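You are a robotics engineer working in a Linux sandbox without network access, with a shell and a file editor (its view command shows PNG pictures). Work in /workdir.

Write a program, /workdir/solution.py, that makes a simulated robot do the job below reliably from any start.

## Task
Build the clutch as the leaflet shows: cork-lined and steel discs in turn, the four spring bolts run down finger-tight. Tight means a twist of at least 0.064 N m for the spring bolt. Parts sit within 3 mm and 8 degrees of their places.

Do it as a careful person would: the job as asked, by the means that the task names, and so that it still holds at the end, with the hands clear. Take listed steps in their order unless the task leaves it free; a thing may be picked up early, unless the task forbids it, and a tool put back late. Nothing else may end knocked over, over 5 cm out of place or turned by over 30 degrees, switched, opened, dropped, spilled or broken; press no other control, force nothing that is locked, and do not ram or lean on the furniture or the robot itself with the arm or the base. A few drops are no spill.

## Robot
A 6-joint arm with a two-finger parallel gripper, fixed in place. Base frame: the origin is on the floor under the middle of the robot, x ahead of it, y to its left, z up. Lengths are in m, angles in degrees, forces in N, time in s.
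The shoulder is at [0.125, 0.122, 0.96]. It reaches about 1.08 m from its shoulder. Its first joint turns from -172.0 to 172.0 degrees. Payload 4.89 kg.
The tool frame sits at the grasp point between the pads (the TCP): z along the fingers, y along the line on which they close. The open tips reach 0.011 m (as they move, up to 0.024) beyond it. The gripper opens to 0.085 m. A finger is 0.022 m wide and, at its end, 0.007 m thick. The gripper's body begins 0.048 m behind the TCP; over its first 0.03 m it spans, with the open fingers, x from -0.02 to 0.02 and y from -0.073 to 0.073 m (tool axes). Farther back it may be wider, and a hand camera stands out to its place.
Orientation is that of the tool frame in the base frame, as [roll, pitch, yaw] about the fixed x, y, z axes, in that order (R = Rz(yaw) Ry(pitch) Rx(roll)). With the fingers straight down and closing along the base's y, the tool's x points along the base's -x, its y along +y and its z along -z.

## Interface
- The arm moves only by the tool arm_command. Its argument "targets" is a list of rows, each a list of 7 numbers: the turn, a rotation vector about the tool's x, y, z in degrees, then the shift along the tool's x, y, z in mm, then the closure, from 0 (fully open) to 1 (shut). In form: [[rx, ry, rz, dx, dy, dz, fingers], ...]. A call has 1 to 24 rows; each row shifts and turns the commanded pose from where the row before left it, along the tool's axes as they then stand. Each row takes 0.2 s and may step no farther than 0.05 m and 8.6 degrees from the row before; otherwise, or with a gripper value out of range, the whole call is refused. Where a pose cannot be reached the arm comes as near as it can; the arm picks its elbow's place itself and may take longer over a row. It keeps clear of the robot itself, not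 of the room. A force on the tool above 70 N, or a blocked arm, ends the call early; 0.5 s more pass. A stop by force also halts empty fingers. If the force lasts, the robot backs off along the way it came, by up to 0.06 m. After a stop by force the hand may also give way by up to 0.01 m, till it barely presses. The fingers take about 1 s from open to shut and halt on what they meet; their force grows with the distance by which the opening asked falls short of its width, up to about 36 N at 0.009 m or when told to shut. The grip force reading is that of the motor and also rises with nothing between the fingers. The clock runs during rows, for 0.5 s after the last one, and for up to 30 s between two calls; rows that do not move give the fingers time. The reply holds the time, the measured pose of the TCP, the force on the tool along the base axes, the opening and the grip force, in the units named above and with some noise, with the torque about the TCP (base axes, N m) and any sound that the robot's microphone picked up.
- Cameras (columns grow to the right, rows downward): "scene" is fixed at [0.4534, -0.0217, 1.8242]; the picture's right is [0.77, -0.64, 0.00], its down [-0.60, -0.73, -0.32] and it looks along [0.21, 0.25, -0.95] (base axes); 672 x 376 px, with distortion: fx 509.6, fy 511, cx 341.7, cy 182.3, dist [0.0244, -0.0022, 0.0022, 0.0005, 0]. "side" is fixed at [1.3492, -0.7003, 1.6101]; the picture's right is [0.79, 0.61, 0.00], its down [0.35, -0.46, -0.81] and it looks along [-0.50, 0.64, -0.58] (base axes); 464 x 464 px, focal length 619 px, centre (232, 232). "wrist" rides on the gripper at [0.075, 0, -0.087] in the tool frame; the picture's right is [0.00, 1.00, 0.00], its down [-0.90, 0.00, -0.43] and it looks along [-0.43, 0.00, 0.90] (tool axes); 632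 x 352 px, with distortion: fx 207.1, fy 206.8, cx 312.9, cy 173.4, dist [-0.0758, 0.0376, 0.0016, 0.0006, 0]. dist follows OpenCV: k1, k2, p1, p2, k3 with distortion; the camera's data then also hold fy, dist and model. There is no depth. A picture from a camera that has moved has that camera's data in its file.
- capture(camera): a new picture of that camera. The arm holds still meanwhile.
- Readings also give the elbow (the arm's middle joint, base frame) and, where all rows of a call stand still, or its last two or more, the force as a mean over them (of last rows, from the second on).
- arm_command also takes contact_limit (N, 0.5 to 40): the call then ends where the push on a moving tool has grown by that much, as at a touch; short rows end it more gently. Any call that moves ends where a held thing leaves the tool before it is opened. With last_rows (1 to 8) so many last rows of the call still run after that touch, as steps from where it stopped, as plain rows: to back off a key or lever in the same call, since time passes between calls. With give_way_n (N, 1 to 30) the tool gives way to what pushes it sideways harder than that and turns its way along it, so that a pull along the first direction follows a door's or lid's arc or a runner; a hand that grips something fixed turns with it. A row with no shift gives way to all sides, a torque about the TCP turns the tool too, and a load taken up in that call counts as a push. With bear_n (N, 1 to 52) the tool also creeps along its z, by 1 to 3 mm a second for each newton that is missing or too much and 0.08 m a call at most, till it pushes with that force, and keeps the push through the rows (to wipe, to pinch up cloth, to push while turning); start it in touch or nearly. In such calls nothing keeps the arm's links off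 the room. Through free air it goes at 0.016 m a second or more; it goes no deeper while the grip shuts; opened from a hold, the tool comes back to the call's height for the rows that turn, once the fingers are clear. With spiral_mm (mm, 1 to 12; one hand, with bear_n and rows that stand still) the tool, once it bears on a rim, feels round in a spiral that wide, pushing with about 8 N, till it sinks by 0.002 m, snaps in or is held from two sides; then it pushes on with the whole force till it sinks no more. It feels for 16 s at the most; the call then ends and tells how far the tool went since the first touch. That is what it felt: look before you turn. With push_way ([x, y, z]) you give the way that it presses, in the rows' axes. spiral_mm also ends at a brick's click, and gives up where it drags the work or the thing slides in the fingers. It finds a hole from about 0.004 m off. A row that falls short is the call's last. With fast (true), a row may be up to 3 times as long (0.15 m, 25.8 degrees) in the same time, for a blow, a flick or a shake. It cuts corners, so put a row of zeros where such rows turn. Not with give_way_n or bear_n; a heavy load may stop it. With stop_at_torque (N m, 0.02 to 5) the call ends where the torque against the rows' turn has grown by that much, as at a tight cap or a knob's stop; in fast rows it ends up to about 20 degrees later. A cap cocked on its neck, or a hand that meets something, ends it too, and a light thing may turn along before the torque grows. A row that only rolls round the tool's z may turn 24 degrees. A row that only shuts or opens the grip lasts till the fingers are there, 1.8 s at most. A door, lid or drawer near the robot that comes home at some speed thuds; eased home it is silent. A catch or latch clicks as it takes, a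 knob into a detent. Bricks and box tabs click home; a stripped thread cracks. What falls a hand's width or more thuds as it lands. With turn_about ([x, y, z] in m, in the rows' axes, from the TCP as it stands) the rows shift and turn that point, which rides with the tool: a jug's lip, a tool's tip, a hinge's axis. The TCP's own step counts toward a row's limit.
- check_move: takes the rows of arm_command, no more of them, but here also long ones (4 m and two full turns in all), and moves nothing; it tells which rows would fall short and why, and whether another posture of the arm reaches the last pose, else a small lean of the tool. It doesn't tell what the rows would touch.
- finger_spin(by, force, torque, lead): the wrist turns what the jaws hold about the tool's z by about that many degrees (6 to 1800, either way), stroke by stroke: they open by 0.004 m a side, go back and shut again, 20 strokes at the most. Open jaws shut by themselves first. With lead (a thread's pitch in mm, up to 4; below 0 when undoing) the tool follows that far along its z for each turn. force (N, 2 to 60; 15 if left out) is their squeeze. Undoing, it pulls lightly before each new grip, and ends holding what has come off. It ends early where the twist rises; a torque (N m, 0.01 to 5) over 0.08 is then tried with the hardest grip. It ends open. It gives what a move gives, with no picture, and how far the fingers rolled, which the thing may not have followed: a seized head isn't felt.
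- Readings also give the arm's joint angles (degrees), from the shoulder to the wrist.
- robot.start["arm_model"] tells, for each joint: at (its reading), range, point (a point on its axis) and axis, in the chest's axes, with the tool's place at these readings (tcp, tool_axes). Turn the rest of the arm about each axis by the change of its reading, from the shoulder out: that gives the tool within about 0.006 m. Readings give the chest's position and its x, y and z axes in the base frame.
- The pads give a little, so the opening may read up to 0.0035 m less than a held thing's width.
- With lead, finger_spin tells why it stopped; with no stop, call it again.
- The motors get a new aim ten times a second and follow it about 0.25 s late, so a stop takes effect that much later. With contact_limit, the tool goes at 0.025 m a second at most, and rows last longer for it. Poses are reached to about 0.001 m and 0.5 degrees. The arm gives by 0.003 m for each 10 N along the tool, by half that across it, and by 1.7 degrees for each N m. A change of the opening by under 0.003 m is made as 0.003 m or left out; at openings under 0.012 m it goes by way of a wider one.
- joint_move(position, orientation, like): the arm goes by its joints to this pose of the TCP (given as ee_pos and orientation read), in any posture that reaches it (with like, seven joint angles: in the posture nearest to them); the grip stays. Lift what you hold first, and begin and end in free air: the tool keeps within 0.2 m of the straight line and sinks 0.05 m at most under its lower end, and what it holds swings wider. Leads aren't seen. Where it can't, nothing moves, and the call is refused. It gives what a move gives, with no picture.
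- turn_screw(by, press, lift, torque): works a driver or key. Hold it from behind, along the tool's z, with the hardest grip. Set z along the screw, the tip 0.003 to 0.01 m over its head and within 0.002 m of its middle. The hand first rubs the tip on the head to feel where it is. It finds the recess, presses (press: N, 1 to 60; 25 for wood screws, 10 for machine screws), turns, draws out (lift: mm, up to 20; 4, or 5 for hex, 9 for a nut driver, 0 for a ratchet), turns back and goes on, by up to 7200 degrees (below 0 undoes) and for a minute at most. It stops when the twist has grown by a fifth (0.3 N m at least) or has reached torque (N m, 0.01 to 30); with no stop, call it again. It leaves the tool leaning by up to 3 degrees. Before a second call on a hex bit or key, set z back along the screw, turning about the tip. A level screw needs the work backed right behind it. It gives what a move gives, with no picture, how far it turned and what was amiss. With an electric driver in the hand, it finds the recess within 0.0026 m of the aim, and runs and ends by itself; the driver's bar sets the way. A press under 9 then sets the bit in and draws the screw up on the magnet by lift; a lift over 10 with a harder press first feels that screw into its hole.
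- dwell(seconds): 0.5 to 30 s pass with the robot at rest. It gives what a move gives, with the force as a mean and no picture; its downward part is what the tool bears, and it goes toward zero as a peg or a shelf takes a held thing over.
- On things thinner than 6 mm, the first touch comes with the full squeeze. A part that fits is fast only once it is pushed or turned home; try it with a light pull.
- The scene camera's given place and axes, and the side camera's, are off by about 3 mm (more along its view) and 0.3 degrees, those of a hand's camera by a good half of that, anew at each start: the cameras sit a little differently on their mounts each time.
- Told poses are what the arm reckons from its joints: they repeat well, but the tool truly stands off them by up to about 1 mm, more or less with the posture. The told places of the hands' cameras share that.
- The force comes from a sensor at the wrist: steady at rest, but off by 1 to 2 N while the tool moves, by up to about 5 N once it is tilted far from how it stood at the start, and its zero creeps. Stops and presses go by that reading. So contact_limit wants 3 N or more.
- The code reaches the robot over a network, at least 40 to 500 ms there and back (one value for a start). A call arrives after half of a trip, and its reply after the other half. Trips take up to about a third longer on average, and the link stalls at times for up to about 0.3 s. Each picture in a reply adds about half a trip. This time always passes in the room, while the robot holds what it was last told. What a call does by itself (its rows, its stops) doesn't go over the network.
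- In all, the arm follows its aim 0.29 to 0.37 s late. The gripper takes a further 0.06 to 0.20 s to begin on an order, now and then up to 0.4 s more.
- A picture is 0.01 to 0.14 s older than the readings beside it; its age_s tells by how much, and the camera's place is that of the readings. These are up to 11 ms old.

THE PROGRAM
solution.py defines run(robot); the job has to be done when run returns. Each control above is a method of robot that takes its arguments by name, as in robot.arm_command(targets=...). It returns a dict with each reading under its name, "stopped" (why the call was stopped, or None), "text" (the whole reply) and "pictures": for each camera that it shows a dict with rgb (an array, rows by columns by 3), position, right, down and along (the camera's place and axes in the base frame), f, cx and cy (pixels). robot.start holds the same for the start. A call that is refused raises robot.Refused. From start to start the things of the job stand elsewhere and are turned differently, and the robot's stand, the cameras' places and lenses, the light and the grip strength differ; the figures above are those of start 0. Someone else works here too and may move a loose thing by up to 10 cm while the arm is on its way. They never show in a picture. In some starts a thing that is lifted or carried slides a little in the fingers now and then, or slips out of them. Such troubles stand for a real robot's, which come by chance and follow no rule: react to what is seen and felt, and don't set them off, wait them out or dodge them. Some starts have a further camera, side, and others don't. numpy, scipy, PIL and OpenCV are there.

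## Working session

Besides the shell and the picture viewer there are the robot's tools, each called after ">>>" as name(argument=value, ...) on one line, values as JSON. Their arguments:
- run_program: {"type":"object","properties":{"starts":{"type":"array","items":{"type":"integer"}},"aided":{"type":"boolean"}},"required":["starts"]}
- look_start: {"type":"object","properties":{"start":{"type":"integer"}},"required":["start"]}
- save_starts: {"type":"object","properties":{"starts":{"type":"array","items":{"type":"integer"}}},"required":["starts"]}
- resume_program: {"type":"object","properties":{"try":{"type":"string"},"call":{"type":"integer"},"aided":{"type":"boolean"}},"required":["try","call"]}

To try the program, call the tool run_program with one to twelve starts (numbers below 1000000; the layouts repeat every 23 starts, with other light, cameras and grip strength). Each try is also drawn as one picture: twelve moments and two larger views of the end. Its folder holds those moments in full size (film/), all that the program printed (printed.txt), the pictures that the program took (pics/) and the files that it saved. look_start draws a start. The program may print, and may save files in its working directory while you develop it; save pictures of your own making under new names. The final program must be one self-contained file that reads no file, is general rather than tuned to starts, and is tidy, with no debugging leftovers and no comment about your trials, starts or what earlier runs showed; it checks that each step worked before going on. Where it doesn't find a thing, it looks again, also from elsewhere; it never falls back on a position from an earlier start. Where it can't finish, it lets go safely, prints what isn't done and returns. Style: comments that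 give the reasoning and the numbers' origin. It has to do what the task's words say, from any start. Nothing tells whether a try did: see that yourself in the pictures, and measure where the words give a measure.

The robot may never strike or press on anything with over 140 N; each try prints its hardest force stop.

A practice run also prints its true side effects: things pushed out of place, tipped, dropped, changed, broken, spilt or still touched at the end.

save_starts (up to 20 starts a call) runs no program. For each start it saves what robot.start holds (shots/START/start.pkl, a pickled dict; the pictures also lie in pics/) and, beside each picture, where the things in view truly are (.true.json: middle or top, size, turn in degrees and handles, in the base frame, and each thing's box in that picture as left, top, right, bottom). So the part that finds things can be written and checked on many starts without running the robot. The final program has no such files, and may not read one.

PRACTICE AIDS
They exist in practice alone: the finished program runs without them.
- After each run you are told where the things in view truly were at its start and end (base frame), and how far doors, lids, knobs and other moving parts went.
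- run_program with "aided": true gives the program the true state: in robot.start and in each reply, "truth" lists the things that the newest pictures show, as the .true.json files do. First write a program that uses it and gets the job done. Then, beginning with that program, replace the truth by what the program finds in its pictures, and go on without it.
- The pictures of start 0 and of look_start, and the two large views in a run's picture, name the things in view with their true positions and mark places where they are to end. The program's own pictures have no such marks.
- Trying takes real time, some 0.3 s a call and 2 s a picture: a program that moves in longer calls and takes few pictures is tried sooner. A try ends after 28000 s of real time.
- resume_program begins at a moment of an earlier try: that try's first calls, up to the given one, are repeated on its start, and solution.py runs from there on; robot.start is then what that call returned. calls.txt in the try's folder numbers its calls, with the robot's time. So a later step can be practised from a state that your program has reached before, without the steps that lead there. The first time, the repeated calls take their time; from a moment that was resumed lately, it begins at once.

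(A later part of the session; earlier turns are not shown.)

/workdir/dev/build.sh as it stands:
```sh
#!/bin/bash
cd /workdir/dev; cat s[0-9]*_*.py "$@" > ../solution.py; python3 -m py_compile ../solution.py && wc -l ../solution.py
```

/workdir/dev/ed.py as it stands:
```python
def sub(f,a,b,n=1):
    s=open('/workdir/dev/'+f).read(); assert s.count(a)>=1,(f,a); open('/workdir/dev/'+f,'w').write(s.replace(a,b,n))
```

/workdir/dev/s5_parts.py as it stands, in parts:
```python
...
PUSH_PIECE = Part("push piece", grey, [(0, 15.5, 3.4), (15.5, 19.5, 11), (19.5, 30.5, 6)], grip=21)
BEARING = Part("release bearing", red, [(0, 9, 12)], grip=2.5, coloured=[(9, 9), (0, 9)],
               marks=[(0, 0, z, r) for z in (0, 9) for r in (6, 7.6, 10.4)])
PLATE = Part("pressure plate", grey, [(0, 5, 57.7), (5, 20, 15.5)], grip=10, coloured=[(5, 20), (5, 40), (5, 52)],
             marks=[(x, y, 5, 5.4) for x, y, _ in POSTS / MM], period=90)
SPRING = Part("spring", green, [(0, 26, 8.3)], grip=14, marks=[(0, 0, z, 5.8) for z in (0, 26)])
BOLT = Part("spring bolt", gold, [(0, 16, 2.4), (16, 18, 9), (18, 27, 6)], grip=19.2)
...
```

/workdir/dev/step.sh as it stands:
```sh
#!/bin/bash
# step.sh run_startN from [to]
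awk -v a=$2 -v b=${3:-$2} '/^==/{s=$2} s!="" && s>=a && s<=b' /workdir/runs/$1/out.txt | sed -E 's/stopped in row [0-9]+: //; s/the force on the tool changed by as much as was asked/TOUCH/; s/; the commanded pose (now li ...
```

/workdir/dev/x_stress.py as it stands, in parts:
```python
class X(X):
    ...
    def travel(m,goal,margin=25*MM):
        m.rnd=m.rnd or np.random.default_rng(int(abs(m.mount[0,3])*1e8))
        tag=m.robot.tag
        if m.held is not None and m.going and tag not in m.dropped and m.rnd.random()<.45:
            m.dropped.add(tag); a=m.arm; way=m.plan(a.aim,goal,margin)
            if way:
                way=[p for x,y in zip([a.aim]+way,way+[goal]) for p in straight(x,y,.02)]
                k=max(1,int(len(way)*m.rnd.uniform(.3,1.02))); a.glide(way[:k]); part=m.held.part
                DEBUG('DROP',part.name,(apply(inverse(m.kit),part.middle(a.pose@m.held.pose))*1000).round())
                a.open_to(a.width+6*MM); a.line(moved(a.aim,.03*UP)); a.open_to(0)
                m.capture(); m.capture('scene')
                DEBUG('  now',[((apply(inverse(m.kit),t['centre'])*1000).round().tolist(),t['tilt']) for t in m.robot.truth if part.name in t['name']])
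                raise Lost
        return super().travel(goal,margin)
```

```bash
cd /workdir/dev; sed -i "s#^STATE=.*#STATE=None#; s/^ONLY=.*/ONLY=None/" x_all.py; python3 - <<'E'
from ed import sub
sub('x_stress.py',"m.rnd=m.rnd or np.random.default_rng(int(abs(m.mount[0,3])*1e8))","m.rnd=m.rnd or (np.random.default_rng(int(abs(m.kit[0,3])*1e9)) if m.going else None)")
sub('x_stress.py',"m.rnd.random()<.45:","m.rnd.random()<{PUSH_PIECE:.3,BEARING:.3,PLATE:.45,SPRING:.18,BOLT:.15}[m.held.part]:")
sub('x_stress.py',"m.rnd.uniform(.3,1.02)","m.rnd.uniform(.1,1.02)")
E
./build.sh x_base.py x_all.py x_stress.py
```

```text
2268 ../solution.py
```

>>> run_program(starts=[102,103,104,105,106,107,108,109,110,111,112,113], aided=true)

```text
start 102: the program ran to its end; ended at 2179 s after 801 calls; force stops 0; side effects: none; picture: runs/061_start102/film.png
truly, at the start (base frame, m): cork-lined disc middle [0.357, 0.569, 0.819], turned 45.0 degrees; steel disc middle [0.463, 0.463, 0.818], turned 135.0 degrees; cork-lined disc middle [0.378, 0.548, 0.819], turned 45.0 degrees; steel disc middle [0.484, 0.442, 0.818], turned 135.0 degrees; cork-lined disc middle [0.4, 0.527, 0.819], turned 45.0 degrees; steel disc middle [0.506, 0.421, 0.818], turned 135.0 degrees; cork-lined disc middle [0.421, 0.506, 0.819], turned 45.0 degrees; steel disc middle [0.527, 0.4, 0.818], turned -45.0 degrees; cork-lined disc middle [0.442, 0.484, 0.819], turned 45.0 degrees; push piece middle [0.813, 0.071, 0.765], turned 110.0 degrees; release bearing middle [0.805, -0.071, 0.754], turned 116.0 degrees; pressure plate middle [0.776, 0.217, 0.76], turned -146.0 degrees; clutch spring middle [0.528, 0.262, 0.763], turned 58.0 degrees; clutch spring middle [0.555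, 0.176, 0.763], turned 105.0 degrees; clutch spring middle [0.606, 0.178, 0.763], turned 141.0 degrees; clutch spring middle [0.714, 0.141, 0.763], turned -165.0 degrees
truly, at the end (base frame, m): cork-lined disc middle [0.647, 0.308, 0.786], turned 90.0 degrees; steel disc middle [0.647, 0.308, 0.804], turned 105.0 degrees; cork-lined disc middle [0.647, 0.307, 0.791], turned 90.0 degrees; steel disc middle [0.647, 0.308, 0.799], turned 105.0 degrees; cork-lined disc middle [0.647, 0.307, 0.796], turned 90.0 degrees; steel disc middle [0.646, 0.308, 0.793], turned 106.0 degrees; cork-lined disc middle [0.647, 0.307, 0.801], turned 90.0 degrees; steel disc middle [0.647, 0.307, 0.788], turned 105.0 degrees; cork-lined disc middle [0.647, 0.307, 0.806], turned 90.0 degrees; push piece middle [0.647, 0.308, 0.805], turned 128.0 degrees; release bearing middle [0.647, 0.308, 0.813], turned -170.0 degrees; pressure plate middle [0.647, 0.308, 0.818], turned -135.0 degrees; clutch spring middle [0.647, 0.336, 0.826], turned 82.0 degrees; clutch spring middle [0.675, 0.308, 0.826], turned 45.0 degrees; clutch spring middle [0.619, 0.308, 0.826], turned 81.0 degrees; clutch spring middle [0.647, 0.28, 0.826], turned -158.0 degrees

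start 103: the program ran to its end; ended at 393 s after 205 calls; force stops 0; side effects: none; picture: runs/061_start103/film.png
truly, at the start (base frame, m): cork-lined disc middle [0.357, 0.499, 0.819], turned 45.0 degrees; steel disc middle [0.463, 0.392, 0.818], turned 135.0 degrees; cork-lined disc middle [0.378, 0.477, 0.819], turned 45.0 degrees; steel disc middle [0.484, 0.371, 0.818], turned 135.0 degrees; cork-lined disc middle [0.4, 0.456, 0.819], turned 45.0 degrees; steel disc middle [0.506, 0.35, 0.818], turned 135.0 degrees; cork-lined disc middle [0.421, 0.435, 0.819], turned 45.0 degrees; steel disc middle [0.527, 0.329, 0.818], turned -45.0 degrees; cork-lined disc middle [0.442, 0.414, 0.819], turned 45.0 degrees; push piece middle [0.737, 0.286, 0.76], turned 159.0 degrees; release bearing middle [0.926, -0.094, 0.754], turned 51.0 degrees; pressure plate middle [0.821, 0.164, 0.76], turned -124.0 degrees; clutch spring middle [0.881, 0.054, 0.763], turned 141.0 degrees; clutch spring middle [1.045, 0.034, 0.763], turned -71.0 degrees; clutch spring middle [0.793, 0.029, 0.763], turned -129.0 degrees; clutch spring middle [0.839, 0.005, 0.763], turned 9.0 degrees
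truly, at the end (base frame, m):

start 104: the program ran to its end; ended at 984 s after 396 calls; force stops 0; side effects: none; picture: runs/061_start104/film.png
truly, at the start (base frame, m): cork-lined disc middle [0.357, 0.428, 0.819], turned 45.0 degrees; steel disc middle [0.463, 0.322, 0.818], turned 135.0 degrees; cork-lined disc middle [0.378, 0.407, 0.819], turned 45.0 degrees; steel disc middle [0.484, 0.3, 0.818], turned 135.0 degrees; cork-lined disc middle [0.4, 0.385, 0.819], turned 45.0 degrees; steel disc middle [0.506, 0.279, 0.818], turned 135.0 degrees; cork-lined disc middle [0.421, 0.364, 0.819], turned 45.0 degrees; steel disc middle [0.527, 0.258, 0.818], turned -45.0 degrees; cork-lined disc middle [0.442, 0.343, 0.819], turned 45.0 degrees; push piece middle [0.73, 0.248, 0.765], turned 51.0 degrees; release bearing middle [0.553, 0.232, 0.754], turned 1.0 degrees; pressure plate middle [0.815, 0.07, 0.76], turned 67.0 degrees; clutch spring middle [0.538, 0.078, 0.763], turned -14.0 degrees; clutch spring middle [0.949, 0.06, 0.763], turned -111.0 degrees; clutch spring middle [0.7, 0.293, 0.763], turned -143.0 degrees; clutch spring middle [0.726, -0.097, 0.763], turned -160.0 degrees
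truly, at the end (base frame, m):

start 105: the program ran to its end; ended at 865 s after 413 calls; force stops 0; side effects: none; picture: runs/061_start105/film.png
truly, at the start (base frame, m): cork-lined disc middle [0.357, 0.569, 0.819], turned 45.0 degrees; steel disc middle [0.463, 0.463, 0.818], turned 135.0 degrees; cork-lined disc middle [0.378, 0.548, 0.819], turned 45.0 degrees; steel disc middle [0.484, 0.442, 0.818], turned 135.0 degrees; cork-lined disc middle [0.4, 0.527, 0.819], turned 45.0 degrees; steel disc middle [0.506, 0.421, 0.818], turned 135.0 degrees; cork-lined disc middle [0.421, 0.506, 0.819], turned 45.0 degrees; steel disc middle [0.527, 0.4, 0.818], turned -45.0 degrees; cork-lined disc middle [0.442, 0.484, 0.819], turned 45.0 degrees; push piece middle [0.928, -0.003, 0.765], turned 116.0 degrees; release bearing middle [0.51, 0.261, 0.754], turned 15.0 degrees; pressure plate middle [0.81, 0.226, 0.76], turned -101.0 degrees; clutch spring middle [0.571, 0.119, 0.763], turned 128.0 degrees; clutch spring middle [0.532, 0.342, 0.763], turned -160.0 degrees; clutch spring middle [0.553, 0.224, 0.763], turned -50.0 degrees; clutch spring middle [0.762, 0.03, 0.763], turned -124.0 degrees
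truly, at the end (base frame, m):

start 106: the program ran to its end; ended at 2461 s after 911 calls; force stops 0; side effects: none; picture: runs/061_start106/film.png
truly, at the start (base frame, m): cork-lined disc middle [0.357, 0.499, 0.819], turned 45.0 degrees; steel disc middle [0.463, 0.392, 0.818], turned 135.0 degrees; cork-lined disc middle [0.378, 0.477, 0.819], turned 45.0 degrees; steel disc middle [0.484, 0.371, 0.818], turned 135.0 degrees; cork-lined disc middle [0.4, 0.456, 0.819], turned 45.0 degrees; steel disc middle [0.506, 0.35, 0.818], turned 135.0 degrees; cork-lined disc middle [0.421, 0.435, 0.819], turned 45.0 degrees; steel disc middle [0.527, 0.329, 0.818], turned -45.0 degrees; cork-lined disc middle [0.442, 0.414, 0.819], turned 45.0 degrees; push piece middle [0.751, 0.257, 0.765], turned 136.0 degrees; release bearing middle [0.769, 0.126, 0.754], turned 25.0 degrees; pressure plate middle [0.972, 0.143, 0.76], turned 153.0 degrees; clutch spring middle [0.951, -0.024, 0.763], turned -103.0 degrees; clutch spring middle [0.487, 0.198, 0.763], turned 102.0 degrees; clutch spring middle [0.929, -0.065, 0.763], turned -128.0 degrees; clutch spring middle [0.576, 0.109, 0.763], turned -131.0 degrees
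truly, at the end (base frame, m):

start 107: the program ran to its end; ended at 2686 s after 988 calls; force stops 0; side effects: none; picture: runs/061_start107/film.png
truly, at the start (base frame, m): cork-lined disc middle [0.392, 0.605, 0.819], turned 45.0 degrees; steel disc middle [0.499, 0.498, 0.818], turned 135.0 degrees; cork-lined disc middle [0.414, 0.583, 0.819], turned 45.0 degrees; steel disc middle [0.52, 0.477, 0.818], turned 135.0 degrees; cork-lined disc middle [0.435, 0.562, 0.819], turned 45.0 degrees; steel disc middle [0.541, 0.456, 0.818], turned 135.0 degrees; cork-lined disc middle [0.456, 0.541, 0.819], turned 45.0 degrees; steel disc middle [0.562, 0.435, 0.818], turned -45.0 degrees; cork-lined disc middle [0.477, 0.52, 0.819], turned 45.0 degrees; push piece middle [0.679, 0.19, 0.765], turned 42.0 degrees; release bearing middle [0.801, 0.084, 0.754], turned -172.0 degrees; pressure plate middle [0.849, 0.248, 0.76], turned -49.0 degrees; clutch spring middle [0.594, 0.242, 0.763], turned -104.0 degrees; clutch spring middle [0.919, 0.173, 0.763], turned 142.0 degrees; clutch spring middle [1.021, 0.067, 0.763], turned -13.0 degrees; clutch spring middle [0.757, 0.454, 0.763], turned -20.0 degrees
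truly, at the end (base frame, m): cork-lined disc middle [0.682, 0.343, 0.786], turned 90.0 degrees; steel disc middle [0.682, 0.343, 0.804], turned 105.0 degrees; cork-lined disc middle [0.682, 0.343, 0.791], turned 90.0 degrees; steel disc middle [0.682, 0.343, 0.799], turned 105.0 degrees; cork-lined disc middle [0.683, 0.342, 0.796], turned 90.0 degrees; steel disc middle [0.682, 0.343, 0.793], turned 105.0 degrees; cork-lined disc middle [0.682, 0.343, 0.801], turned 90.0 degrees; steel disc middle [0.683, 0.343, 0.788], turned 105.0 degrees; cork-lined disc middle [0.682, 0.343, 0.806], turned 90.0 degrees; push piece middle [0.682, 0.343, 0.805], turned 47.0 degrees; release bearing middle [0.682, 0.343, 0.813], turned 126.0 degrees; pressure plate middle [0.682, 0.343, 0.818], turned -45.0 degrees; clutch spring middle [0.71, 0.343, 0.826], turned -179.0 degrees; clutch spring middle [0.683, 0.315, 0.826], turned 171.0 degrees; clutch spring middle [0.683, 0.371, 0.826], turned 61.0 degrees; clutch spring middle [0.654, 0.344, 0.826], turned -79.0 degrees

start 108: the program ran to its end; ended at 2525 s after 1051 calls; force stops 0; side effects: none; picture: runs/061_start108/film.png
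truly, at the start (base frame, m): cork-lined disc middle [0.357, 0.499, 0.819], turned 45.0 degrees; steel disc middle [0.463, 0.392, 0.818], turned 135.0 degrees; cork-lined disc middle [0.378, 0.477, 0.819], turned 45.0 degrees; steel disc middle [0.484, 0.371, 0.818], turned 135.0 degrees; cork-lined disc middle [0.4, 0.456, 0.819], turned 45.0 degrees; steel disc middle [0.506, 0.35, 0.818], turned 135.0 degrees; cork-lined disc middle [0.421, 0.435, 0.819], turned 45.0 degrees; steel disc middle [0.527, 0.329, 0.818], turned -45.0 degrees; cork-lined disc middle [0.442, 0.414, 0.819], turned 45.0 degrees; push piece middle [1.068, 0.096, 0.765], turned -125.0 degrees; release bearing middle [0.772, 0.308, 0.754], turned 119.0 degrees; pressure plate middle [0.845, 0.123, 0.76], turned 35.0 degrees; clutch spring middle [0.849, -0.175, 0.763], turned -102.0 degrees; clutch spring middle [0.918, -0.105, 0.763], turned -46.0 degrees; clutch spring middle [0.479, 0.223, 0.763], turned -134.0 degrees; clutch spring middle [0.993, 0.116, 0.763], turned -48.0 degrees
truly, at the end (base frame, m):

start 109: the program ran to its end; ended at 2252 s after 849 calls; force stops 0; side effects: none; picture: runs/061_start109/film.png
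truly, at the start (base frame, m): cork-lined disc middle [0.322, 0.463, 0.819], turned 45.0 degrees; steel disc middle [0.428, 0.357, 0.818], turned 135.0 degrees; cork-lined disc middle [0.343, 0.442, 0.819], turned 45.0 degrees; steel disc middle [0.449, 0.336, 0.818], turned 135.0 degrees; cork-lined disc middle [0.364, 0.421, 0.819], turned 45.0 degrees; steel disc middle [0.47, 0.315, 0.818], turned 135.0 degrees; cork-lined disc middle [0.385, 0.4, 0.819], turned 45.0 degrees; steel disc middle [0.491, 0.294, 0.818], turned -45.0 degrees; cork-lined disc middle [0.407, 0.378, 0.819], turned 45.0 degrees; push piece middle [0.664, 0.331, 0.765], turned -97.0 degrees; release bearing middle [0.671, -0.083, 0.754], turned -68.0 degrees; pressure plate middle [0.785, 0.045, 0.76], turned 48.0 degrees; clutch spring middle [0.659, -0.03, 0.763], turned 92.0 degrees; clutch spring middle [0.934, 0.079, 0.763], turned -21.0 degrees; clutch spring middle [0.721, 0.131, 0.763], turned -108.0 degrees; clutch spring middle [0.497, 0.134, 0.763], turned 74.0 degrees
truly, at the end (base frame, m):

start 110: the program ran to its end; ended at 2753 s after 1085 calls; force stops 3, the hardest at 105 N; side effects: none; picture: runs/061_start110/film.png
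truly, at the start (base frame, m): cork-lined disc middle [0.357, 0.64, 0.819], turned 45.0 degrees; steel disc middle [0.463, 0.534, 0.818], turned 135.0 degrees; cork-lined disc middle [0.378, 0.619, 0.819], turned 45.0 degrees; steel disc middle [0.484, 0.513, 0.818], turned 135.0 degrees; cork-lined disc middle [0.4, 0.598, 0.819], turned 45.0 degrees; steel disc middle [0.506, 0.491, 0.818], turned 135.0 degrees; cork-lined disc middle [0.421, 0.576, 0.819], turned 45.0 degrees; steel disc middle [0.527, 0.47, 0.818], turned -45.0 degrees; cork-lined disc middle [0.442, 0.555, 0.819], turned 45.0 degrees; push piece middle [0.642, 0.259, 0.765], turned 61.0 degrees; release bearing middle [0.463, 0.398, 0.754], turned -21.0 degrees; pressure plate middle [0.821, 0.257, 0.76], turned -96.0 degrees; clutch spring middle [0.548, 0.269, 0.763], turned -165.0 degrees; clutch spring middle [0.935, 0.297, 0.763], turned 58.0 degrees; clutch spring middle [0.734, 0.093, 0.763], turned 64.0 degrees; clutch spring middle [0.605, 0.229, 0.763], turned -83.0 degrees
truly, at the end (base frame, m): 
A part could not be set down properly.

start 111: the program ran to its end; ended at 2472 s after 862 calls; force stops 0; side effects: none; picture: runs/061_start111/film.png
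truly, at the start (base frame, m): cork-lined disc middle [0.392, 0.463, 0.819], turned 45.0 degrees; steel disc middle [0.499, 0.357, 0.818], turned 135.0 degrees; cork-lined disc middle [0.414, 0.442, 0.819], turned 45.0 degrees; steel disc middle [0.52, 0.336, 0.818], turned 135.0 degrees; cork-lined disc middle [0.435, 0.421, 0.819], turned 45.0 degrees; steel disc middle [0.541, 0.315, 0.818], turned 135.0 degrees; cork-lined disc middle [0.456, 0.4, 0.819], turned 45.0 degrees; steel disc middle [0.562, 0.294, 0.818], turned -45.0 degrees; cork-lined disc middle [0.477, 0.378, 0.819], turned 45.0 degrees; push piece middle [1.05, 0.062, 0.765], turned 96.0 degrees; release bearing middle [0.598, 0.082, 0.754], turned -101.0 degrees; pressure plate middle [0.857, 0.101, 0.76], turned -20.0 degrees; clutch spring middle [0.74, 0.307, 0.763], turned -66.0 degrees; clutch spring middle [0.48, 0.187, 0.763], turned 47.0 degrees; clutch spring middle [0.735, -0.065, 0.763], turned 12.0 degrees; clutch spring middle [0.556, 0.127, 0.763], turned -44.0 degrees
truly, at the end (base frame, m):

start 112: the program ran to its end; ended at 1019 s after 435 calls; force stops 3, the hardest at 118 N; side effects: none; picture: runs/061_start112/film.png
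truly, at the start (base frame, m): cork-lined disc middle [0.392, 0.675, 0.819], turned 45.0 degrees; steel disc middle [0.499, 0.569, 0.818], turned 135.0 degrees; cork-lined disc middle [0.414, 0.654, 0.819], turned 45.0 degrees; steel disc middle [0.52, 0.548, 0.818], turned 135.0 degrees; cork-lined disc middle [0.435, 0.633, 0.819], turned 45.0 degrees; steel disc middle [0.541, 0.527, 0.818], turned 135.0 degrees; cork-lined disc middle [0.456, 0.612, 0.819], turned 45.0 degrees; steel disc middle [0.562, 0.506, 0.818], turned -45.0 degrees; cork-lined disc middle [0.477, 0.59, 0.819], turned 45.0 degrees; push piece middle [0.804, 0.468, 0.765], turned -174.0 degrees; release bearing middle [0.833, 0.385, 0.754], turned -103.0 degrees; pressure plate middle [0.885, 0.233, 0.76], turned 77.0 degrees; clutch spring middle [0.619, 0.262, 0.763], turned 158.0 degrees; clutch spring middle [0.584, 0.289, 0.763], turned 87.0 degrees; clutch spring middle [0.876, -0.008, 0.763], turned -157.0 degrees; clutch spring middle [0.555, 0.381, 0.763], turned 170.0 degrees
truly, at the end (base frame, m): 
A part could not be set down properly.

start 113: the program ran to its end; ended at 2420 s after 854 calls; force stops 0; side effects: none; picture: runs/061_start113/film.png
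truly, at the start (base frame, m): cork-lined disc middle [0.392, 0.605, 0.819], turned 45.0 degrees; steel disc middle [0.499, 0.498, 0.818], turned 135.0 degrees; cork-lined disc middle [0.414, 0.583, 0.819], turned 45.0 degrees; steel disc middle [0.52, 0.477, 0.818], turned 135.0 degrees; cork-lined disc middle [0.435, 0.562, 0.819], turned 45.0 degrees; steel disc middle [0.541, 0.456, 0.818], turned 135.0 degrees; cork-lined disc middle [0.456, 0.541, 0.819], turned 45.0 degrees; steel disc middle [0.562, 0.435, 0.818], turned -45.0 degrees; cork-lined disc middle [0.477, 0.52, 0.819], turned 45.0 degrees; push piece middle [0.92, 0.146, 0.765], turned 82.0 degrees; release bearing middle [0.872, 0.23, 0.754], turned 15.0 degrees; pressure plate middle [1.041, 0.305, 0.76], turned 164.0 degrees; clutch spring middle [1.066, 0.123, 0.763], turned 16.0 degrees; clutch spring middle [0.546, 0.289, 0.763], turned -23.0 degrees; clutch spring middle [0.96, 0.037, 0.763], turned 18.0 degrees; clutch spring middle [0.719, 0.184, 0.763], turned -8.0 degrees
truly, at the end (base frame, m): cork-lined disc middle [0.682, 0.343, 0.786], turned 90.0 degrees; steel disc middle [0.682, 0.343, 0.804], turned 105.0 degrees; cork-lined disc middle [0.683, 0.342, 0.791], turned 90.0 degrees; steel disc middle [0.682, 0.343, 0.799], turned 105.0 degrees; cork-lined disc middle [0.682, 0.343, 0.796], turned 90.0 degrees; steel disc middle [0.683, 0.343, 0.793], turned 107.0 degrees; cork-lined disc middle [0.683, 0.342, 0.801], turned 90.0 degrees; steel disc middle [0.683, 0.342, 0.788], turned 105.0 degrees; cork-lined disc middle [0.682, 0.343, 0.806], turned 90.0 degrees; push piece middle [0.682, 0.343, 0.805], turned 102.0 degrees; release bearing middle [0.682, 0.343, 0.813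], turned 0.0 degrees; pressure plate middle [0.682, 0.343, 0.818], turned 135.0 degrees; clutch spring middle [0.71, 0.343, 0.826], turned 106.0 degrees; clutch spring middle [0.683, 0.371, 0.826], turned 112.0 degrees; clutch spring middle [0.655, 0.343, 0.826], turned -27.0 degrees; clutch spring middle [0.682, 0.315, 0.826], turned 22.0 degrees
```

```bash
cd /workdir/dev; for s in 102 103 104 105 106 107 108 109 110 111 112 113; do echo "== $s: $(grep -c LOST ../runs/061_start$s/out.txt) lost, drops: $(grep DROP ../runs/061_start$s/out.txt | awk '{print $2,$3}' | tr '\n' ',') $(grep -E '^(END|DONE)' ../runs/061_start$s/out.txt | cut -c1-150) $(grep '^==' ../runs/061_start$s/out.txt | tail -1)"; done; cat stops.sh
```

```text
== 102: 2 lost, drops: spring [111.,spring [-20., DONE 2178 103 == 19 spring bolt 4 168 1891 99
== 103: 1 lost, drops:  END GiveUp('a steel disc lies where the fingers cannot get at it')  == 1 disc 2 of the pack (steel disc) 45 230 41
== 104: 1 lost, drops: release bearing, END GiveUp('no release bearing is to be found')  == 10 the release bearing 64 732 56
== 105: 2 lost, drops: release bearing, END GiveUp('no release bearing is to be found')  == 10 the release bearing 70 668 61
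== 106: 3 lost, drops: release bearing,spring [269., DONE 2461 113 == 19 spring bolt 4 186 2160 109
== 107: 12 lost, drops: release bearing,spring [-20.,spring bolt, END GiveUp('the spring bolt will not go into its place')  == 19 spring bolt 4 168 2035 107
== 108: 3 lost, drops: push piece,release bearing, END GiveUp('no spring bolt is to be found')  == 19 spring bolt 4 239 2416 177
== 109: 2 lost, drops: spring bolt,spring bolt, DONE 2252 106 == 19 spring bolt 4 164 1935 101
== 110: 4 lost, drops: push piece,pressure plate,spring bolt, DONE 2753 170 == 19 spring bolt 4 205 2234 150
== 111: 2 lost, drops: release bearing,spring [, DONE 2472 107 == 19 spring bolt 4 176 2157 102
== 112: 1 lost, drops: push piece, END GiveUp('the push piece will not go into its place')  == 9 the push piece 57 570 55
== 113: 2 lost, drops: pressure plate,spring [, DONE 2419 105 == 19 spring bolt 4 163 2114 100
#!/bin/bash
# kinds of stops other than touches
for d in /workdir/runs/$1*; do grep -n "stopped" $d/calls.log | grep -v "changed by as much as\|twist at the wrist\|sank and bears\|left the tool" | sed -E 's/\{.*joint angles: (\[[^]]*\]).*chest axes: [^;]*;/\1/' | cut -c1-230 | sed "s/^/$(basename $d) /" | head -${2:-4}; done
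```

```bash
cd /workdir/dev; ./step.sh 061_start112 9 9 150 | head -60; ./stops.sh 061_start112 8 | cut -c1-260
```

```text
== 9 the push piece 57 570 55
inspect push piece [0.48 0.43 0.36] [ 46.3 124.4 15.2] 1.0
take push piece there 0.31 None width 12.0 0.0119 err [ 0.1 0. -0.2 1.7 -3.5 -1.7]
DROP push piece [ 17. 47. 120.]
 now []
LOST 605.4 [ 18. 46. 180.]
on clutch push piece 0.43 [-17.9 -19.1 72.7] -1.0
inspect push piece [0.36 0.36 0.36] [-28.8 13.1 69.3] -0.41
take push piece there 0.4 None width 22.0 0.0105 err [ -0.5 9.2 -1.3 -12.6 -0. 3.6]
inspect push piece [0.25 0.41 0.36] [-22.7 26.6 67.3] 0.44
take push piece there 0.37 None width 22.0 0.0105 err [-0. -7.2 -0.7 12.2 3.5 2.6]
inspect push piece [0.34 0.31 0.3 ] [-23.4 30.8 69.3] -0.41
haul [-0.43 0.25 -0.87]
take push piece there 0.27 None width 29.4 0.0105 err [ 0.4 -6.9 0.1 13.1 -1.7 4.6]
BALKED True [ 15.57 28.25 118.45 145.93 60.39 90.37] [ 16.1 43.7 79.9 123.6 61. 91.3]
balked the arm finds no way to a pose that it needs
BALKED False [ 18.22 33.15 101.75 116.08 67.51 49.57] [ 16.3 43.5 79.9 123.6 61.7 86.8]
pressure plate [(0.46, 271, 16, 10, 4), (0.06, -301, -251, 15, 15), (0.06, 278, -236, 15, 160), (0.06, -207, -249, 15, 5), (0.06, -34, -239, 3, 15)]
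release bearing [(0.47, 127, 86, 4, 0)]
spring [(0.56, 437, -161, 13, 0), (0.53, 63, -153, 13, 0), (0.53, 63, -153, 13, 0), (0.5, 19, -158, 13, 0), (0.44, -66, -114, 13, 0)]
spring bolt [(0.41, 108, 11, 14, 180), (0.4, 111, 17, 10, 108), (0.39, 421, 42, 10, 108), (0.36, 135, -151, 10, 108), (0.31, 156, -103, 10, 108), (0.0
push piece [(0.21, -26, -83, 12, 114), (0.16, 89, 4, 10, 64), (0.15, 88, 68, 10, 64), (0.14, -89, 67, 10, 64), (0.12, -7, -78, 10, 64)]
inspect push piece [0.34 0.33 0.41] [-15. -57.3 9.8] 0.44
balked the fingers have no room at the push piece
inspect push piece [0.04] [ -4.9 -56.1 69.3] -0.41
inspect push piece [0.3 0.37 0.38] [-21.8 -67.1 72.7] -1.0
take push piece there 0.03 True width 22.0 0.0299 err [ -0. -0.1 -34.6 -0.3 -1.7 -1.7]
inspect push piece [0.38 0.34 0.39] [-18.5 -59.5 11.8] -0.41
balked the fingers have no room at the push piece
inspect push piece [0.05] [-11.9 -56.9 69.3] -0.41
inspect push piece [0.3 0.39 0.36] [-23. -67.1 72.7] -1.0
take push piece there 0.01 True width 22.0 0.0299 err [ -0.1 -0.2 -35.3 0.6 1.7 3.4]
inspect push piece [0.42 0.32 0.37] [ -9.1 -62.4 17.8] 0.44
balked the fingers have no room at the push piece
inspect push piece [0.05] [ -4.9 -58.7 69.3] -0.41
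inspect push piece [0.29 0.39 0.38] [-22. -67.4 72.7] -1.0
haul [ 0.35 0.35 -0.87]
take push piece there 0.2 None width 22.0 0.0 err [-0.2 -0.2 -0.1 -0.9 3.5 1.5]
inspect push piece [0.42 0.33 0.34] [ -9.1 -62.4 17.8] 0.44
balked the fingers have no room at the push piece
inspect push piece [0.05] [ -5.3 -60.9 67.3] 0.44
inspect push piece [0.28 0.37 0.38] [-20.9 -68.7 72.7] -1.0
take push piece there 0.03 True width 22.0 0.0299 err [ 0. -0.1 -35.4 -3.2 3.5 1.7]
END GiveUp('the push piece will not go into its place') 
061_start112 239:727.1 s9 arm_command [16.1, 43.7, 0.0, 79.9, 123.6, 61.0, 91.3] stops so far: 1, the hardest at 76 N; stopped in row 3: the force on the tool passed its limit at 76 N (the readings are from after the stop); the commanded pose 
061_start112 240:728.8 s9 arm_command [16.2, 43.5, 0.0, 80.2, 124.1, 61.3, 89.3] stops so far: 2, the hardest at 86 N; stopped in row 4: the force on the tool passed its limit at 86 N (the readings are from after the stop); the commanded pose 
061_start112 241:730.4 s9 arm_command [16.3, 43.5, 0.0, 79.9, 123.6, 61.7, 86.8] stops so far: 3, the hardest at 118 N; stopped in row 4: the force on the tool passed its limit at 118 N (the readings are from after the stop); the commanded pos
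```

```bash
cd /workdir/dev; sed -n 226,243p ../runs/061_start112/calls.log | sed -E 's/chest position.*chest axes: [^;]*;//; s/elbow: [^;]*;//; s/joint angles: [^;]*;//' | cut -c1-420; sed -n '/^class Arm/,/^class View/p' s1_core.py
```

```text
689.7 s9 arm_command {} rows 1 | time: 689.7; ee_pos: [0.6835, 0.442, 0.8396]; orientation: [-179.3, -0.2, -177.7]; contact_force: [-3.3, -18.3, 2.3]; mean force: [-2.23, -12.6, 1.71]; wrist_torque: [-0.3, -0.06, -0.08]; grip_width: 0.0105; grip_force: 37.7;   joints allow a turn about the tool's z of: [150.0, -190.0]; chest position: [-0.0002, -0.0005, 0.9602]; chest axes: [[1.0, 0.0, 0.0001], [0.0, 1.0, 0.0005], [-
691.5 s9 arm_command {} rows 1 | time: 691.5; ee_pos: [0.6835, 0.4421, 0.8396]; orientation: [-179.3, -0.2, -177.7]; contact_force: [0.4, 0.7, -0.1]; mean force: [0.25, 0.59, -0.16]; wrist_torque: [-0.1, 0.06, -0.02]; grip_width: 0.0299; grip_force: 0.0;   joints allow a turn about the tool's z of: [150.0, -190.0]; chest position: [-0.0001, -0.0001, 0.9602]; chest axes: [[1.0, 0.0, 0.0], [0.0, 1.0, 0.0], [0.0, 0.0, 1
693.4 s9 arm_command {} rows 5 | time: 693.4; ee_pos: [0.6826, 0.4492, 0.8741]; orientation: [-180.0, 0.1, -177.7]; contact_force: [0.0, 0.6, -1.3]; wrist_torque: [-0.06, -0.01, -0.03]; grip_width: 0.0299; grip_force: 0.1;   joints allow a turn about the tool's z of: [150.0, -190.0]; chest position: [-0.0001, -0.0001, 0.9602]; chest axes: [[1.0, 0.0, 0.0], [0.0, 1.0, 0.0], [0.0, 0.0, 1.0]]
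695.5 s9 arm_command {} rows 6 | time: 695.5; ee_pos: [0.7237, 0.4769, 0.8796]; orientation: [179.9, -8.4, -144.3]; contact_force: [0.4, 0.6, -0.8]; wrist_torque: [-0.08, 0.08, -0.02]; grip_width: 0.0299; grip_force: 0.1;   joints allow a turn about the tool's z of: [180.0, -160.0]; chest position: [-0.0001, -0.0001, 0.9602]; chest axes: [[1.0, 0.0, 0.0], [0.0, 1.0, 0.0], [0.0, 0.0, 1.0]]
698.8 s9 arm_command {} rows 11 | time: 698.8; ee_pos: [0.6944, 0.445, 0.8953]; orientation: [179.9, 21.5, 155.8]; contact_force: [-0.4, 0.9, -1.1]; wrist_torque: [-0.08, -0.1, -0.04]; grip_width: 0.0299; grip_force: 0.0;   joints allow a turn about the tool's z of: [120.0, -220.0]; chest position: [-0.0001, -0.0001, 0.9602]; chest axes: [[1.0, 0.0, 0.0], [0.0, 1.0, 0.0], [0.0, 0.0, 1.0]]
704.7 s9 arm_command {} rows 24 | time: 704.7; ee_pos: [0.6798, 0.4525, 0.9158]; orientation: [172.3, 13.1, -51.0]; contact_force: [0.1, 1.6, -1.3]; wrist_torque: [-0.17, 0.04, 0.06]; grip_width: 0.0299; grip_force: 0.1;   joints allow a turn about the tool's z of: [280.0, -60.0]; chest position: [-0.0001, -0.0001, 0.9602]; chest axes: [[1.0, 0.0, 0.0], [0.0, 1.0, 0.0], [0.0, 0.0, 1.0]]
706.8 s9 arm_command {} rows 6 | time: 706.8; ee_pos: [0.6758, 0.4536, 0.8946]; orientation: [-179.9, 21.5, -24.1]; contact_force: [0.4, 0.7, -0.7]; wrist_torque: [-0.07, 0.07, 0.07]; grip_width: 0.0299; grip_force: 0.1;   joints allow a turn about the tool's z of: [310.0, -30.0]; chest position: [-0.0001, -0.0001, 0.9602]; chest axes: [[1.0, 0.0, 0.0], [0.0, 1.0, 0.0], [0.0, 0.0, 1.0]]
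711.0 s9 arm_command {} rows 1 | time: 711.0; ee_pos: [0.6759, 0.4537, 0.8944]; orientation: [-179.9, 21.4, -24.1]; contact_force: [0.3, 0.8, -0.7]; mean force: [0.28, 0.82, -0.71]; wrist_torque: [-0.08, 0.07, 0.06]; grip_width: 0.0371; grip_force: 0.1;   joints allow a turn about the tool's z of: [310.0, -30.0]; chest position: [-0.0001, -0.0001, 0.9602]; chest axes: [[1.0, 0.0, 0.0], [0.0, 1.0, 0.0], [0.0, 0.0, 1.0
716.7 s9 arm_command {} rows 24 | time: 716.7; ee_pos: [0.6925, 0.4362, 0.8938]; orientation: [157.8, -13.8, 176.7]; contact_force: [0.7, 0.5, -1.3]; wrist_torque: [-0.01, 0.1, 0.05]; grip_width: 0.0371; grip_force: 0.1;   joints allow a turn about the tool's z of: [150.0, -190.0]; chest position: [-0.0001, -0.0001, 0.9602]; chest axes: [[1.0, 0.0, 0.0], [0.0, 1.0, 0.0], [0.0, 0.0, 1.0]]
719.9 s9 arm_command {} rows 12 | time: 719.9; ee_pos: [0.6939, 0.4254, 0.8673]; orientation: [-179.8, -29.9, 104.9]; contact_force: [0.6, 0.1, -0.3]; wrist_torque: [0.02, 0.05, 0.02]; grip_width: 0.0371; grip_force: 0.0;   joints allow a turn about the tool's z of: [80.0, -260.0]; chest position: [-0.0001, -0.0001, 0.9602]; chest axes: [[1.0, 0.0, 0.0], [0.0, 1.0, 0.0], [0.0, 0.0, 1.0]]
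722.4 s9 arm_command {'contact_limit': 4} rows 6 | time: 722.4; ee_pos: [0.6891, 0.4428, 0.837]; orientation: [-179.8, -29.9, 104.9]; contact_force: [0.6, 0.3, -0.5]; wrist_torque: [-0.02, 0.03, 0.09]; grip_width: 0.0371; grip_force: 0.0;   joints allow a turn about the tool's z of: [80.0, -260.0]; chest position: [-0.0001, -0.0001, 0.9602]; chest axes: [[1.0, 0.0, 0.0], [0.0, 1.0, 0.0], [0.0, 0.0, 1.0]]
724.0 s9 arm_command {} rows 1 | time: 724.0; ee_pos: [0.6828, 0.441, 0.837]; orientation: [-179.1, -29.9, 104.7]; contact_force: [-21.2, -8.9, 1.8]; mean force: [-13.35, -5.88, 1.42]; wrist_torque: [0.1, 0.14, -0.03]; grip_width: 0.0105; grip_force: 38.0;   joints allow a turn about the tool's z of: [80.0, -260.0]; chest position: [-0.0006, -0.0003, 0.9602]; chest axes: [[1.0, 0.0, 0.0006], [0.0, 1.0, 0.0003], [-0.0
725.6 s9 arm_command {} rows 4 | time: 725.6; ee_pos: [0.6828, 0.4411, 0.8371]; orientation: [-178.9, -29.6, 104.7]; contact_force: [-8.3, -7.8, -54.4]; wrist_torque: [0.4, -0.35, 0.18]; grip_width: 0.0105; grip_force: 37.3;   joints allow a turn about the tool's z of: [80.0, -260.0]; chest position: [0.0008, 0.0005, 0.9601]; chest axes: [[1.0, 0.0, -0.001], [0.0, 1.0, -0.0006], [0.001, 0.0006, 1.0]]
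727.1 s9 arm_command {} rows 9 | time: 727.1; ee_pos: [0.6826, 0.4413, 0.8393]; orientation: [-179.3, -29.0, 104.7]; contact_force: [7.4, 0.4, -8.3]; wrist_torque: [0.12, 0.05, 0.06]; grip_width: 0.0105; grip_force: 37.7;   joints allow a turn about the tool's z of: [80.0, -260.0];  stops so far: 1, the hardest at 76 N; stopped in row 3: the force on the tool passed its limit at 76 N (the readings are from after the 
728.8 s9 arm_command {} rows 9 | time: 728.8; ee_pos: [0.6821, 0.4412, 0.8393]; orientation: [179.1, -28.7, 107.2]; contact_force: [9.4, 2.4, -7.4]; wrist_torque: [-0.08, -0.09, 0.09]; grip_width: 0.0105; grip_force: 37.9;   joints allow a turn about the tool's z of: [80.0, -260.0];  stops so far: 2, the hardest at 86 N; stopped in row 4: the force on the tool passed its limit at 86 N (the readings are from after the
730.4 s9 arm_command {} rows 9 | time: 730.4; ee_pos: [0.682, 0.4409, 0.8391]; orientation: [178.2, -28.2, 110.0]; contact_force: [10.1, 3.9, -9.8]; wrist_torque: [-0.08, 0.01, 0.03]; grip_width: 0.0105; grip_force: 38.2;   joints allow a turn about the tool's z of: [80.0, -260.0];  stops so far: 3, the hardest at 118 N; stopped in row 4: the force on the tool passed its limit at 118 N (the readings are from after th
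731.7 s9 arm_command {'contact_limit': 15} rows 7 | time: 731.7; ee_pos: [0.6822, 0.441, 0.8391]; orientation: [178.7, -28.2, 109.6]; contact_force: [4.7, 0.9, -6.4]; wrist_torque: [0.16, 0.38, -0.04]; grip_width: 0.0105; grip_force: 37.6;   joints allow a turn about the tool's z of: [80.0, -260.0];  stops so far: 3, the hardest at 118 N; stopped in row 2: the force on the tool changed by as much as was asked; the co
734.2 s9 arm_command {} rows 1 | time: 734.2; ee_pos: [0.6822, 0.4412, 0.8393]; orientation: [178.8, -28.2, 109.5]; contact_force: [-0.8, 0.1, -2.3]; mean force: [-0.72, 0.0, -2.27]; wrist_torque: [0.11, -0.08, -0.07]; grip_width: 0.0853; grip_force: 0.1;   joints allow a turn about the tool's z of: [80.0, -260.0];  stops so far: 3, the hardest at 118 N
class Arm:
    """Turns poses into rows, and keeps track of the commanded pose from which the rows count."""

    def __init__(self, robot):
        self.robot, self.kinematics = robot, Kinematics(robot.start)
        self.closure = 1 - min(robot.start["grip_width"] / FULL_OPENING, 1)
        self.holding = False
        self.random = np.random.default_rng(0)
        self.read(robot.start)
        self.anchor()

    def read(self, reply):
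        self.reply = reply
        self.pose = frame(reply["ee_pos"], Rotation.from_euler("xyz", reply["orientation"], degrees=True).as_matrix())
        self.joints = self.kinematics.present = np.array(reply["joint angles"])[Kinematics.REAL_JOINTS]
        self.force, self.width = np.array(reply["contact_force"]), reply["grip_width"]
        return reply

    def anchor(self):
        """After a stop the commanded pose is known only from the readings."""
        self.aim, self.moves_since_anchor = self.pose, 0

    def send(self, poses, closure=None, **options):
        """Runs through the poses; returns why the arm stopped early, or None."""
        self.closure = self.closure if closure is None else float(closure)
        rows, last = [], self.aim
        for pose in poses:
            six = as_six(inverse(last) @ pose)
            rows.append([*np.degrees(six[3:]).tolist(), *(six[:3] / MM).tolist(), self.closure])
            last = pose
        self.aim = last
        for first in range(0, len(rows), 24):
            stopped = self.read(self.robot.arm_command(targets=rows[first:first + 24], **options))["stopped"]
            if stopped:
                self.anchor()
                return stopped
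        return None

    def glide(self, poses, **options):
        """A move through free air: the reading then refines the estimate of the commanded pose."""
        stopped = self.send(poses, **options)
        if not stopped:
            self.moves_since_anchor += 1
            error = as_six(inverse(self.aim) @ self.pose)
            beyond_rounding = np.abs(error[:3]).max() > 1.2 * MM or np.abs(error[3:]).max() > np.radians(0.7)
            self.aim = self.aim @ nudge(error * (0.8 if beyond_rounding else max(0.5 / self.moves_since_anchor, 0.1)))
        return stopped

    def line(self, pose, step=30 * MM, **options):
        stopped = self.glide(straight(self.aim, pose, step), **options)
        if "left the tool" in (stopped or "") and not self.holding:  # what the fingertips pressed on counts as held
            stopped = self.glide(straight(self.aim, pose, step), **options)
        return stopped

    def settle(self, pose, error_of, tolerance, tries=8):
        """Moves are rounded to about a millimetre; a small detour with a turn in it rounds them anew."""
        for attempt in range(tries):
            if error_of(self.pose) < tolerance * (1 + attempt / tries):
                return
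            detour = moved(pose, 2 * MM * UP) @ turn(self.random.normal(size=3), 2.0)
            self.glide(straight(self.aim, moved(detour, self.random.uniform(-2, 2, 3) * [MM, MM, 0]), 30 * MM) + [pose])

    def open_to(self, opening):
        self.send([self.aim], closure=np.clip(1 - opening / FULL_OPENING, 0, 1))


# ---------------------------------------------------------------- pictures

def read_pixels(image, pixels):
    flat = pixels.reshape(-1, 2)
    rows = np.resize(flat, (len(flat) // 1024 + 1, 1024, 2)).astype(np.float32)  # remap wants an oblong
    values = cv2.remap(image, rows, None, cv2.INTER_LINEAR, borderValue=(np.nan,) * 4)
    return values.reshape(-1, *image.shape[2:])[:len(flat)].reshape(*pixels.shape[:-1], *image.shape[2:])


class View:
```

```bash
cd /workdir/dev; grep -n -B9 -A6 "BALKED" ../runs/061_start110/out.txt | sed -E 's/ +/ /g' | cut -c1-150 | head -50; grep -n "passed its limit" ../runs/061_start110/calls.log | cut -c1-60
```

```text
101-on clutch push piece 0.39 [-17.7 -19.6 72.7] -1.0
102-inspect push piece [0.32 0.29 0.34] [-31.2 8.5 69.3] -0.41
103-haul [ 0.43 -0.25 -0.87]
104-take push piece there 0.14 None width 29.3 0.0 err [-0.2 -1. -0.4 -0.9 0. -1.5]
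105-inspect push piece [0.36 0.38 0.34] [-19.2 17.6 72.7] -1.0
106-take push piece there 0.22 None width 22.0 0.0104 err [-0.1 -1.4 -0.8 5.8 -1.7 3.4]
107-inspect push piece [0.39 0.3 0.43] [-25.3 -21.6 72.7] -1.0
108-haul [-0.18 -0.18 -0.97]
109-take push piece there 0.25 None width 22.0 0.0104 err [-0.7 -2.6 -0.7 4.8 0. 1.7]
110:BALKED False [ 7.67 47.12 72.56 105.24 88.63 7.62] [ 18.7 40.9 75.6 100.4 80.1 17.1]
111-balked the arm finds no way to a pose that it needs
112-pressure plate [(0.52, 208, 37, 10, 0), (0.08, -499, -202, 2, 20), (0.08, 10, -198, 10, 180), (0.05, 361, -212, 10, 180), (0.0, -391, -80, 16, 36)
113-release bearing [(0.35, -143, -116, 4, 0)]
114-spring [(0.51, 76, -135, 13, 0), (0.51, 262, -140, 13, 0), (0.47, 261, 147, 13, 0), (0.45, 7, -147, 13, 0), (0.43, 261, 147, 13, 0), (0.32, 256, 1
115-spring bolt [(0.38, 313, -75, 10, 108), (0.34, 355, 133, 10, 108), (0.32, 176, -140, 10, 108), (0.27, 295, 258, 10, 108), (0.18, 295, 259, 10, 108
116-push piece [(0.47, 55, -96, 12, 114), (0.17, 88, 6, 10, 64), (0.12, -25, -83, 12, 114), (0.12, -32, 77, 20, 114), (0.11, -74, 78, 12, 114)]
290:860.6 s9 arm_command {} rows 8 | time: 860.6; ee_pos: [0
291:862.1 s9 arm_command {} rows 8 | time: 862.1; ee_pos: [0
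292:863.8 s9 arm_command {} rows 9 | time: 863.8; ee_pos: [0
```

```bash
cd /workdir/dev; ./step.sh 061_start103 1 1 150 | tail -12; ./step.sh 061_start104 10 10 150 | head -24;  ./step.sh 061_start105 10 10 150 | head -16
```

```text
== 1 disc 2 of the pack (steel disc) 45 230 41
rack 4 -0.05 [ 0. 7.9 7.4 12.3 2.4 -22.2]
stray [0.17]
stray [0.06 0.1 0.12 0.16 0.14 0.17 0.11 0.2 ]
 close 0.05 [-742.4 -86.6 -4.2] 59
stray [ 0.08 0.14 -0.04 0.17 0.07 0.13 0.07 0.09]
 close 0.15 [-24.7 432.6 57.3] 75
END GiveUp('a steel disc lies where the fingers cannot get at it') 
== 10 the release bearing 64 732 56
inspect release bearing [0.74 0.55 0.56] [-112.4 -19.6 4.5] 1.0
take release bearing there 0.58 None width 24.0 0.0241 err [ 0.4 -0.2 0. -3.5 -3.5 -0. ]
DROP release bearing [-18. -1. 91.]
 now []
LOST 766.9 [-18. -2. 144.]
on clutch release bearing 0.28 [-22.4 -8.3 69.5] 0.0
inspect release bearing [0.14 0.22 0. ] [-51.3 -38.1 12. ] 0.0
inspect release bearing [0.01] [-61.5 -32. 69.5] 0.0
pressure plate [(0.63, 187, 51, 10, 0), (0.11, -491, -200, 2, 36), (0.06, 10, -199, 10, 180), (0.06, 45, 23, 10, 180), (0.02, -358, -66, 28, 27)]
release bearing []
spring [(0.6, 289, 139, 13, 0), (0.59, 242, -130, 13, 0), (0.56, -52, 126, 13, 0), (0.56, -15, -140, 13, 0), (0.56, -15, -140, 13, 0), (0.45, 292, 138
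spring bolt [(0.44, 119, -70, 10, 108), (0.41, 436, 10, 10, 108), (0.38, 276, -59, 10, 108), (0.35, 318, 89, 10, 108), (0.32, 317, 89, 10, 108), (0.32
push piece []
pressure plate [(0.55, 187, 51, 10, 0), (0.18, 429, 524, -3, 28), (0.17, -526, -209, 0, 44), (0.09, 299, 511, 3, 28), (0.06, -586, -81, 9, 37)]
release bearing []
spring [(0.6, 289, 139, 13, 0), (0.59, -52, 127, 13, 0), (0.59, -52, 127, 13, 0), (0.57, 242, -130, 13, 0), (0.47, -15, -140, 13, 0), (0.39, 289, 140,
spring bolt [(0.47, 120, -70, 10, 108), (0.44, 436, 11, 10, 108), (0.41, 318, 89, 10, 108), (0.4, 280, -56, 14, 180), (0.33, 118, -75, 14, 180)]
push piece []
pressure plate [(0.59, 186, 50, 10, 0), (0.17, 431, 506, 9, 29), (0.17, 331, 517, 1, 30), (0.16, -211, 513, 6, 30), (0.15, -289, 508, 11, 33)]
release bearing []
spring [(0.58, 288, 138, 13, 0), (0.57, -52, 127, 13, 0), (0.57, 242, -130, 13, 0), (0.57, -52, 127, 13, 0), (0.49, -16, -139, 13, 0), (0.09, 285, -53
spring bolt [(0.39, 276, -59, 10, 108), (0.38, 120, -70, 10, 108), (0.36, 437, 10, 10, 108), (0.35, 318, 90, 10, 108), (0.34, 319, 89, 10, 108), (0.32
push piece []
== 10 the release bearing 70 668 61
inspect release bearing [0.74 0.51 0.57] [ -63.6 -129.6 4.5] 1.0
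take release bearing there 0.58 None width 24.0 0.024 err [ 0.2 -0.2 -0.5 0. -0. -3.5]
DROP release bearing [-11. -25. 112.]
 now []
LOST 696.0 [-12. -25. 164.]
on clutch release bearing 0.22 [ 22.6 -23.2 69.5] 0.0
inspect release bearing [-0.01 0.02 0.04] [ -9. -133.7 12. ] 0.0
inspect release bearing [0.25 0.19 0.12] [ -6.3 -127.2 12. ] 0.0
pressure plate [(0.64, 173, 57, 10, 0), (0.12, 133, 34, 15, 160), (0.09, 12, -190, 15, 160), (0.08, -539, -202, -7, 32), (0.0, -367, -64, 22, 18)]
release bearing []
spring [(0.6, 80, -187, 13, 0), (0.6, 278, -114, 13, 0), (0.58, -7, -126, 13, 0), (0.58, -7, -126, 13, 0), (0.49, -9, -127, 13, 0), (0.48, -105, -58, 
spring bolt [(0.47, 161, -61, 10, 108), (0.44, 287, 230, 7, 68), (0.4, 285, -13, 7, 68), (0.39, 49, -144, 10, 108), (0.34, 278, 226, 10, 108)]
push piece []
pressure plate [(0.58, 173, 58, 10, 0), (0.28, 423, 510, 5, 28), (0.13, -551, -148, 1, 7), (0.09, -531, -37, 15, 160), (-0.01, -500, 163, 34, 33)]
release bearing []
```

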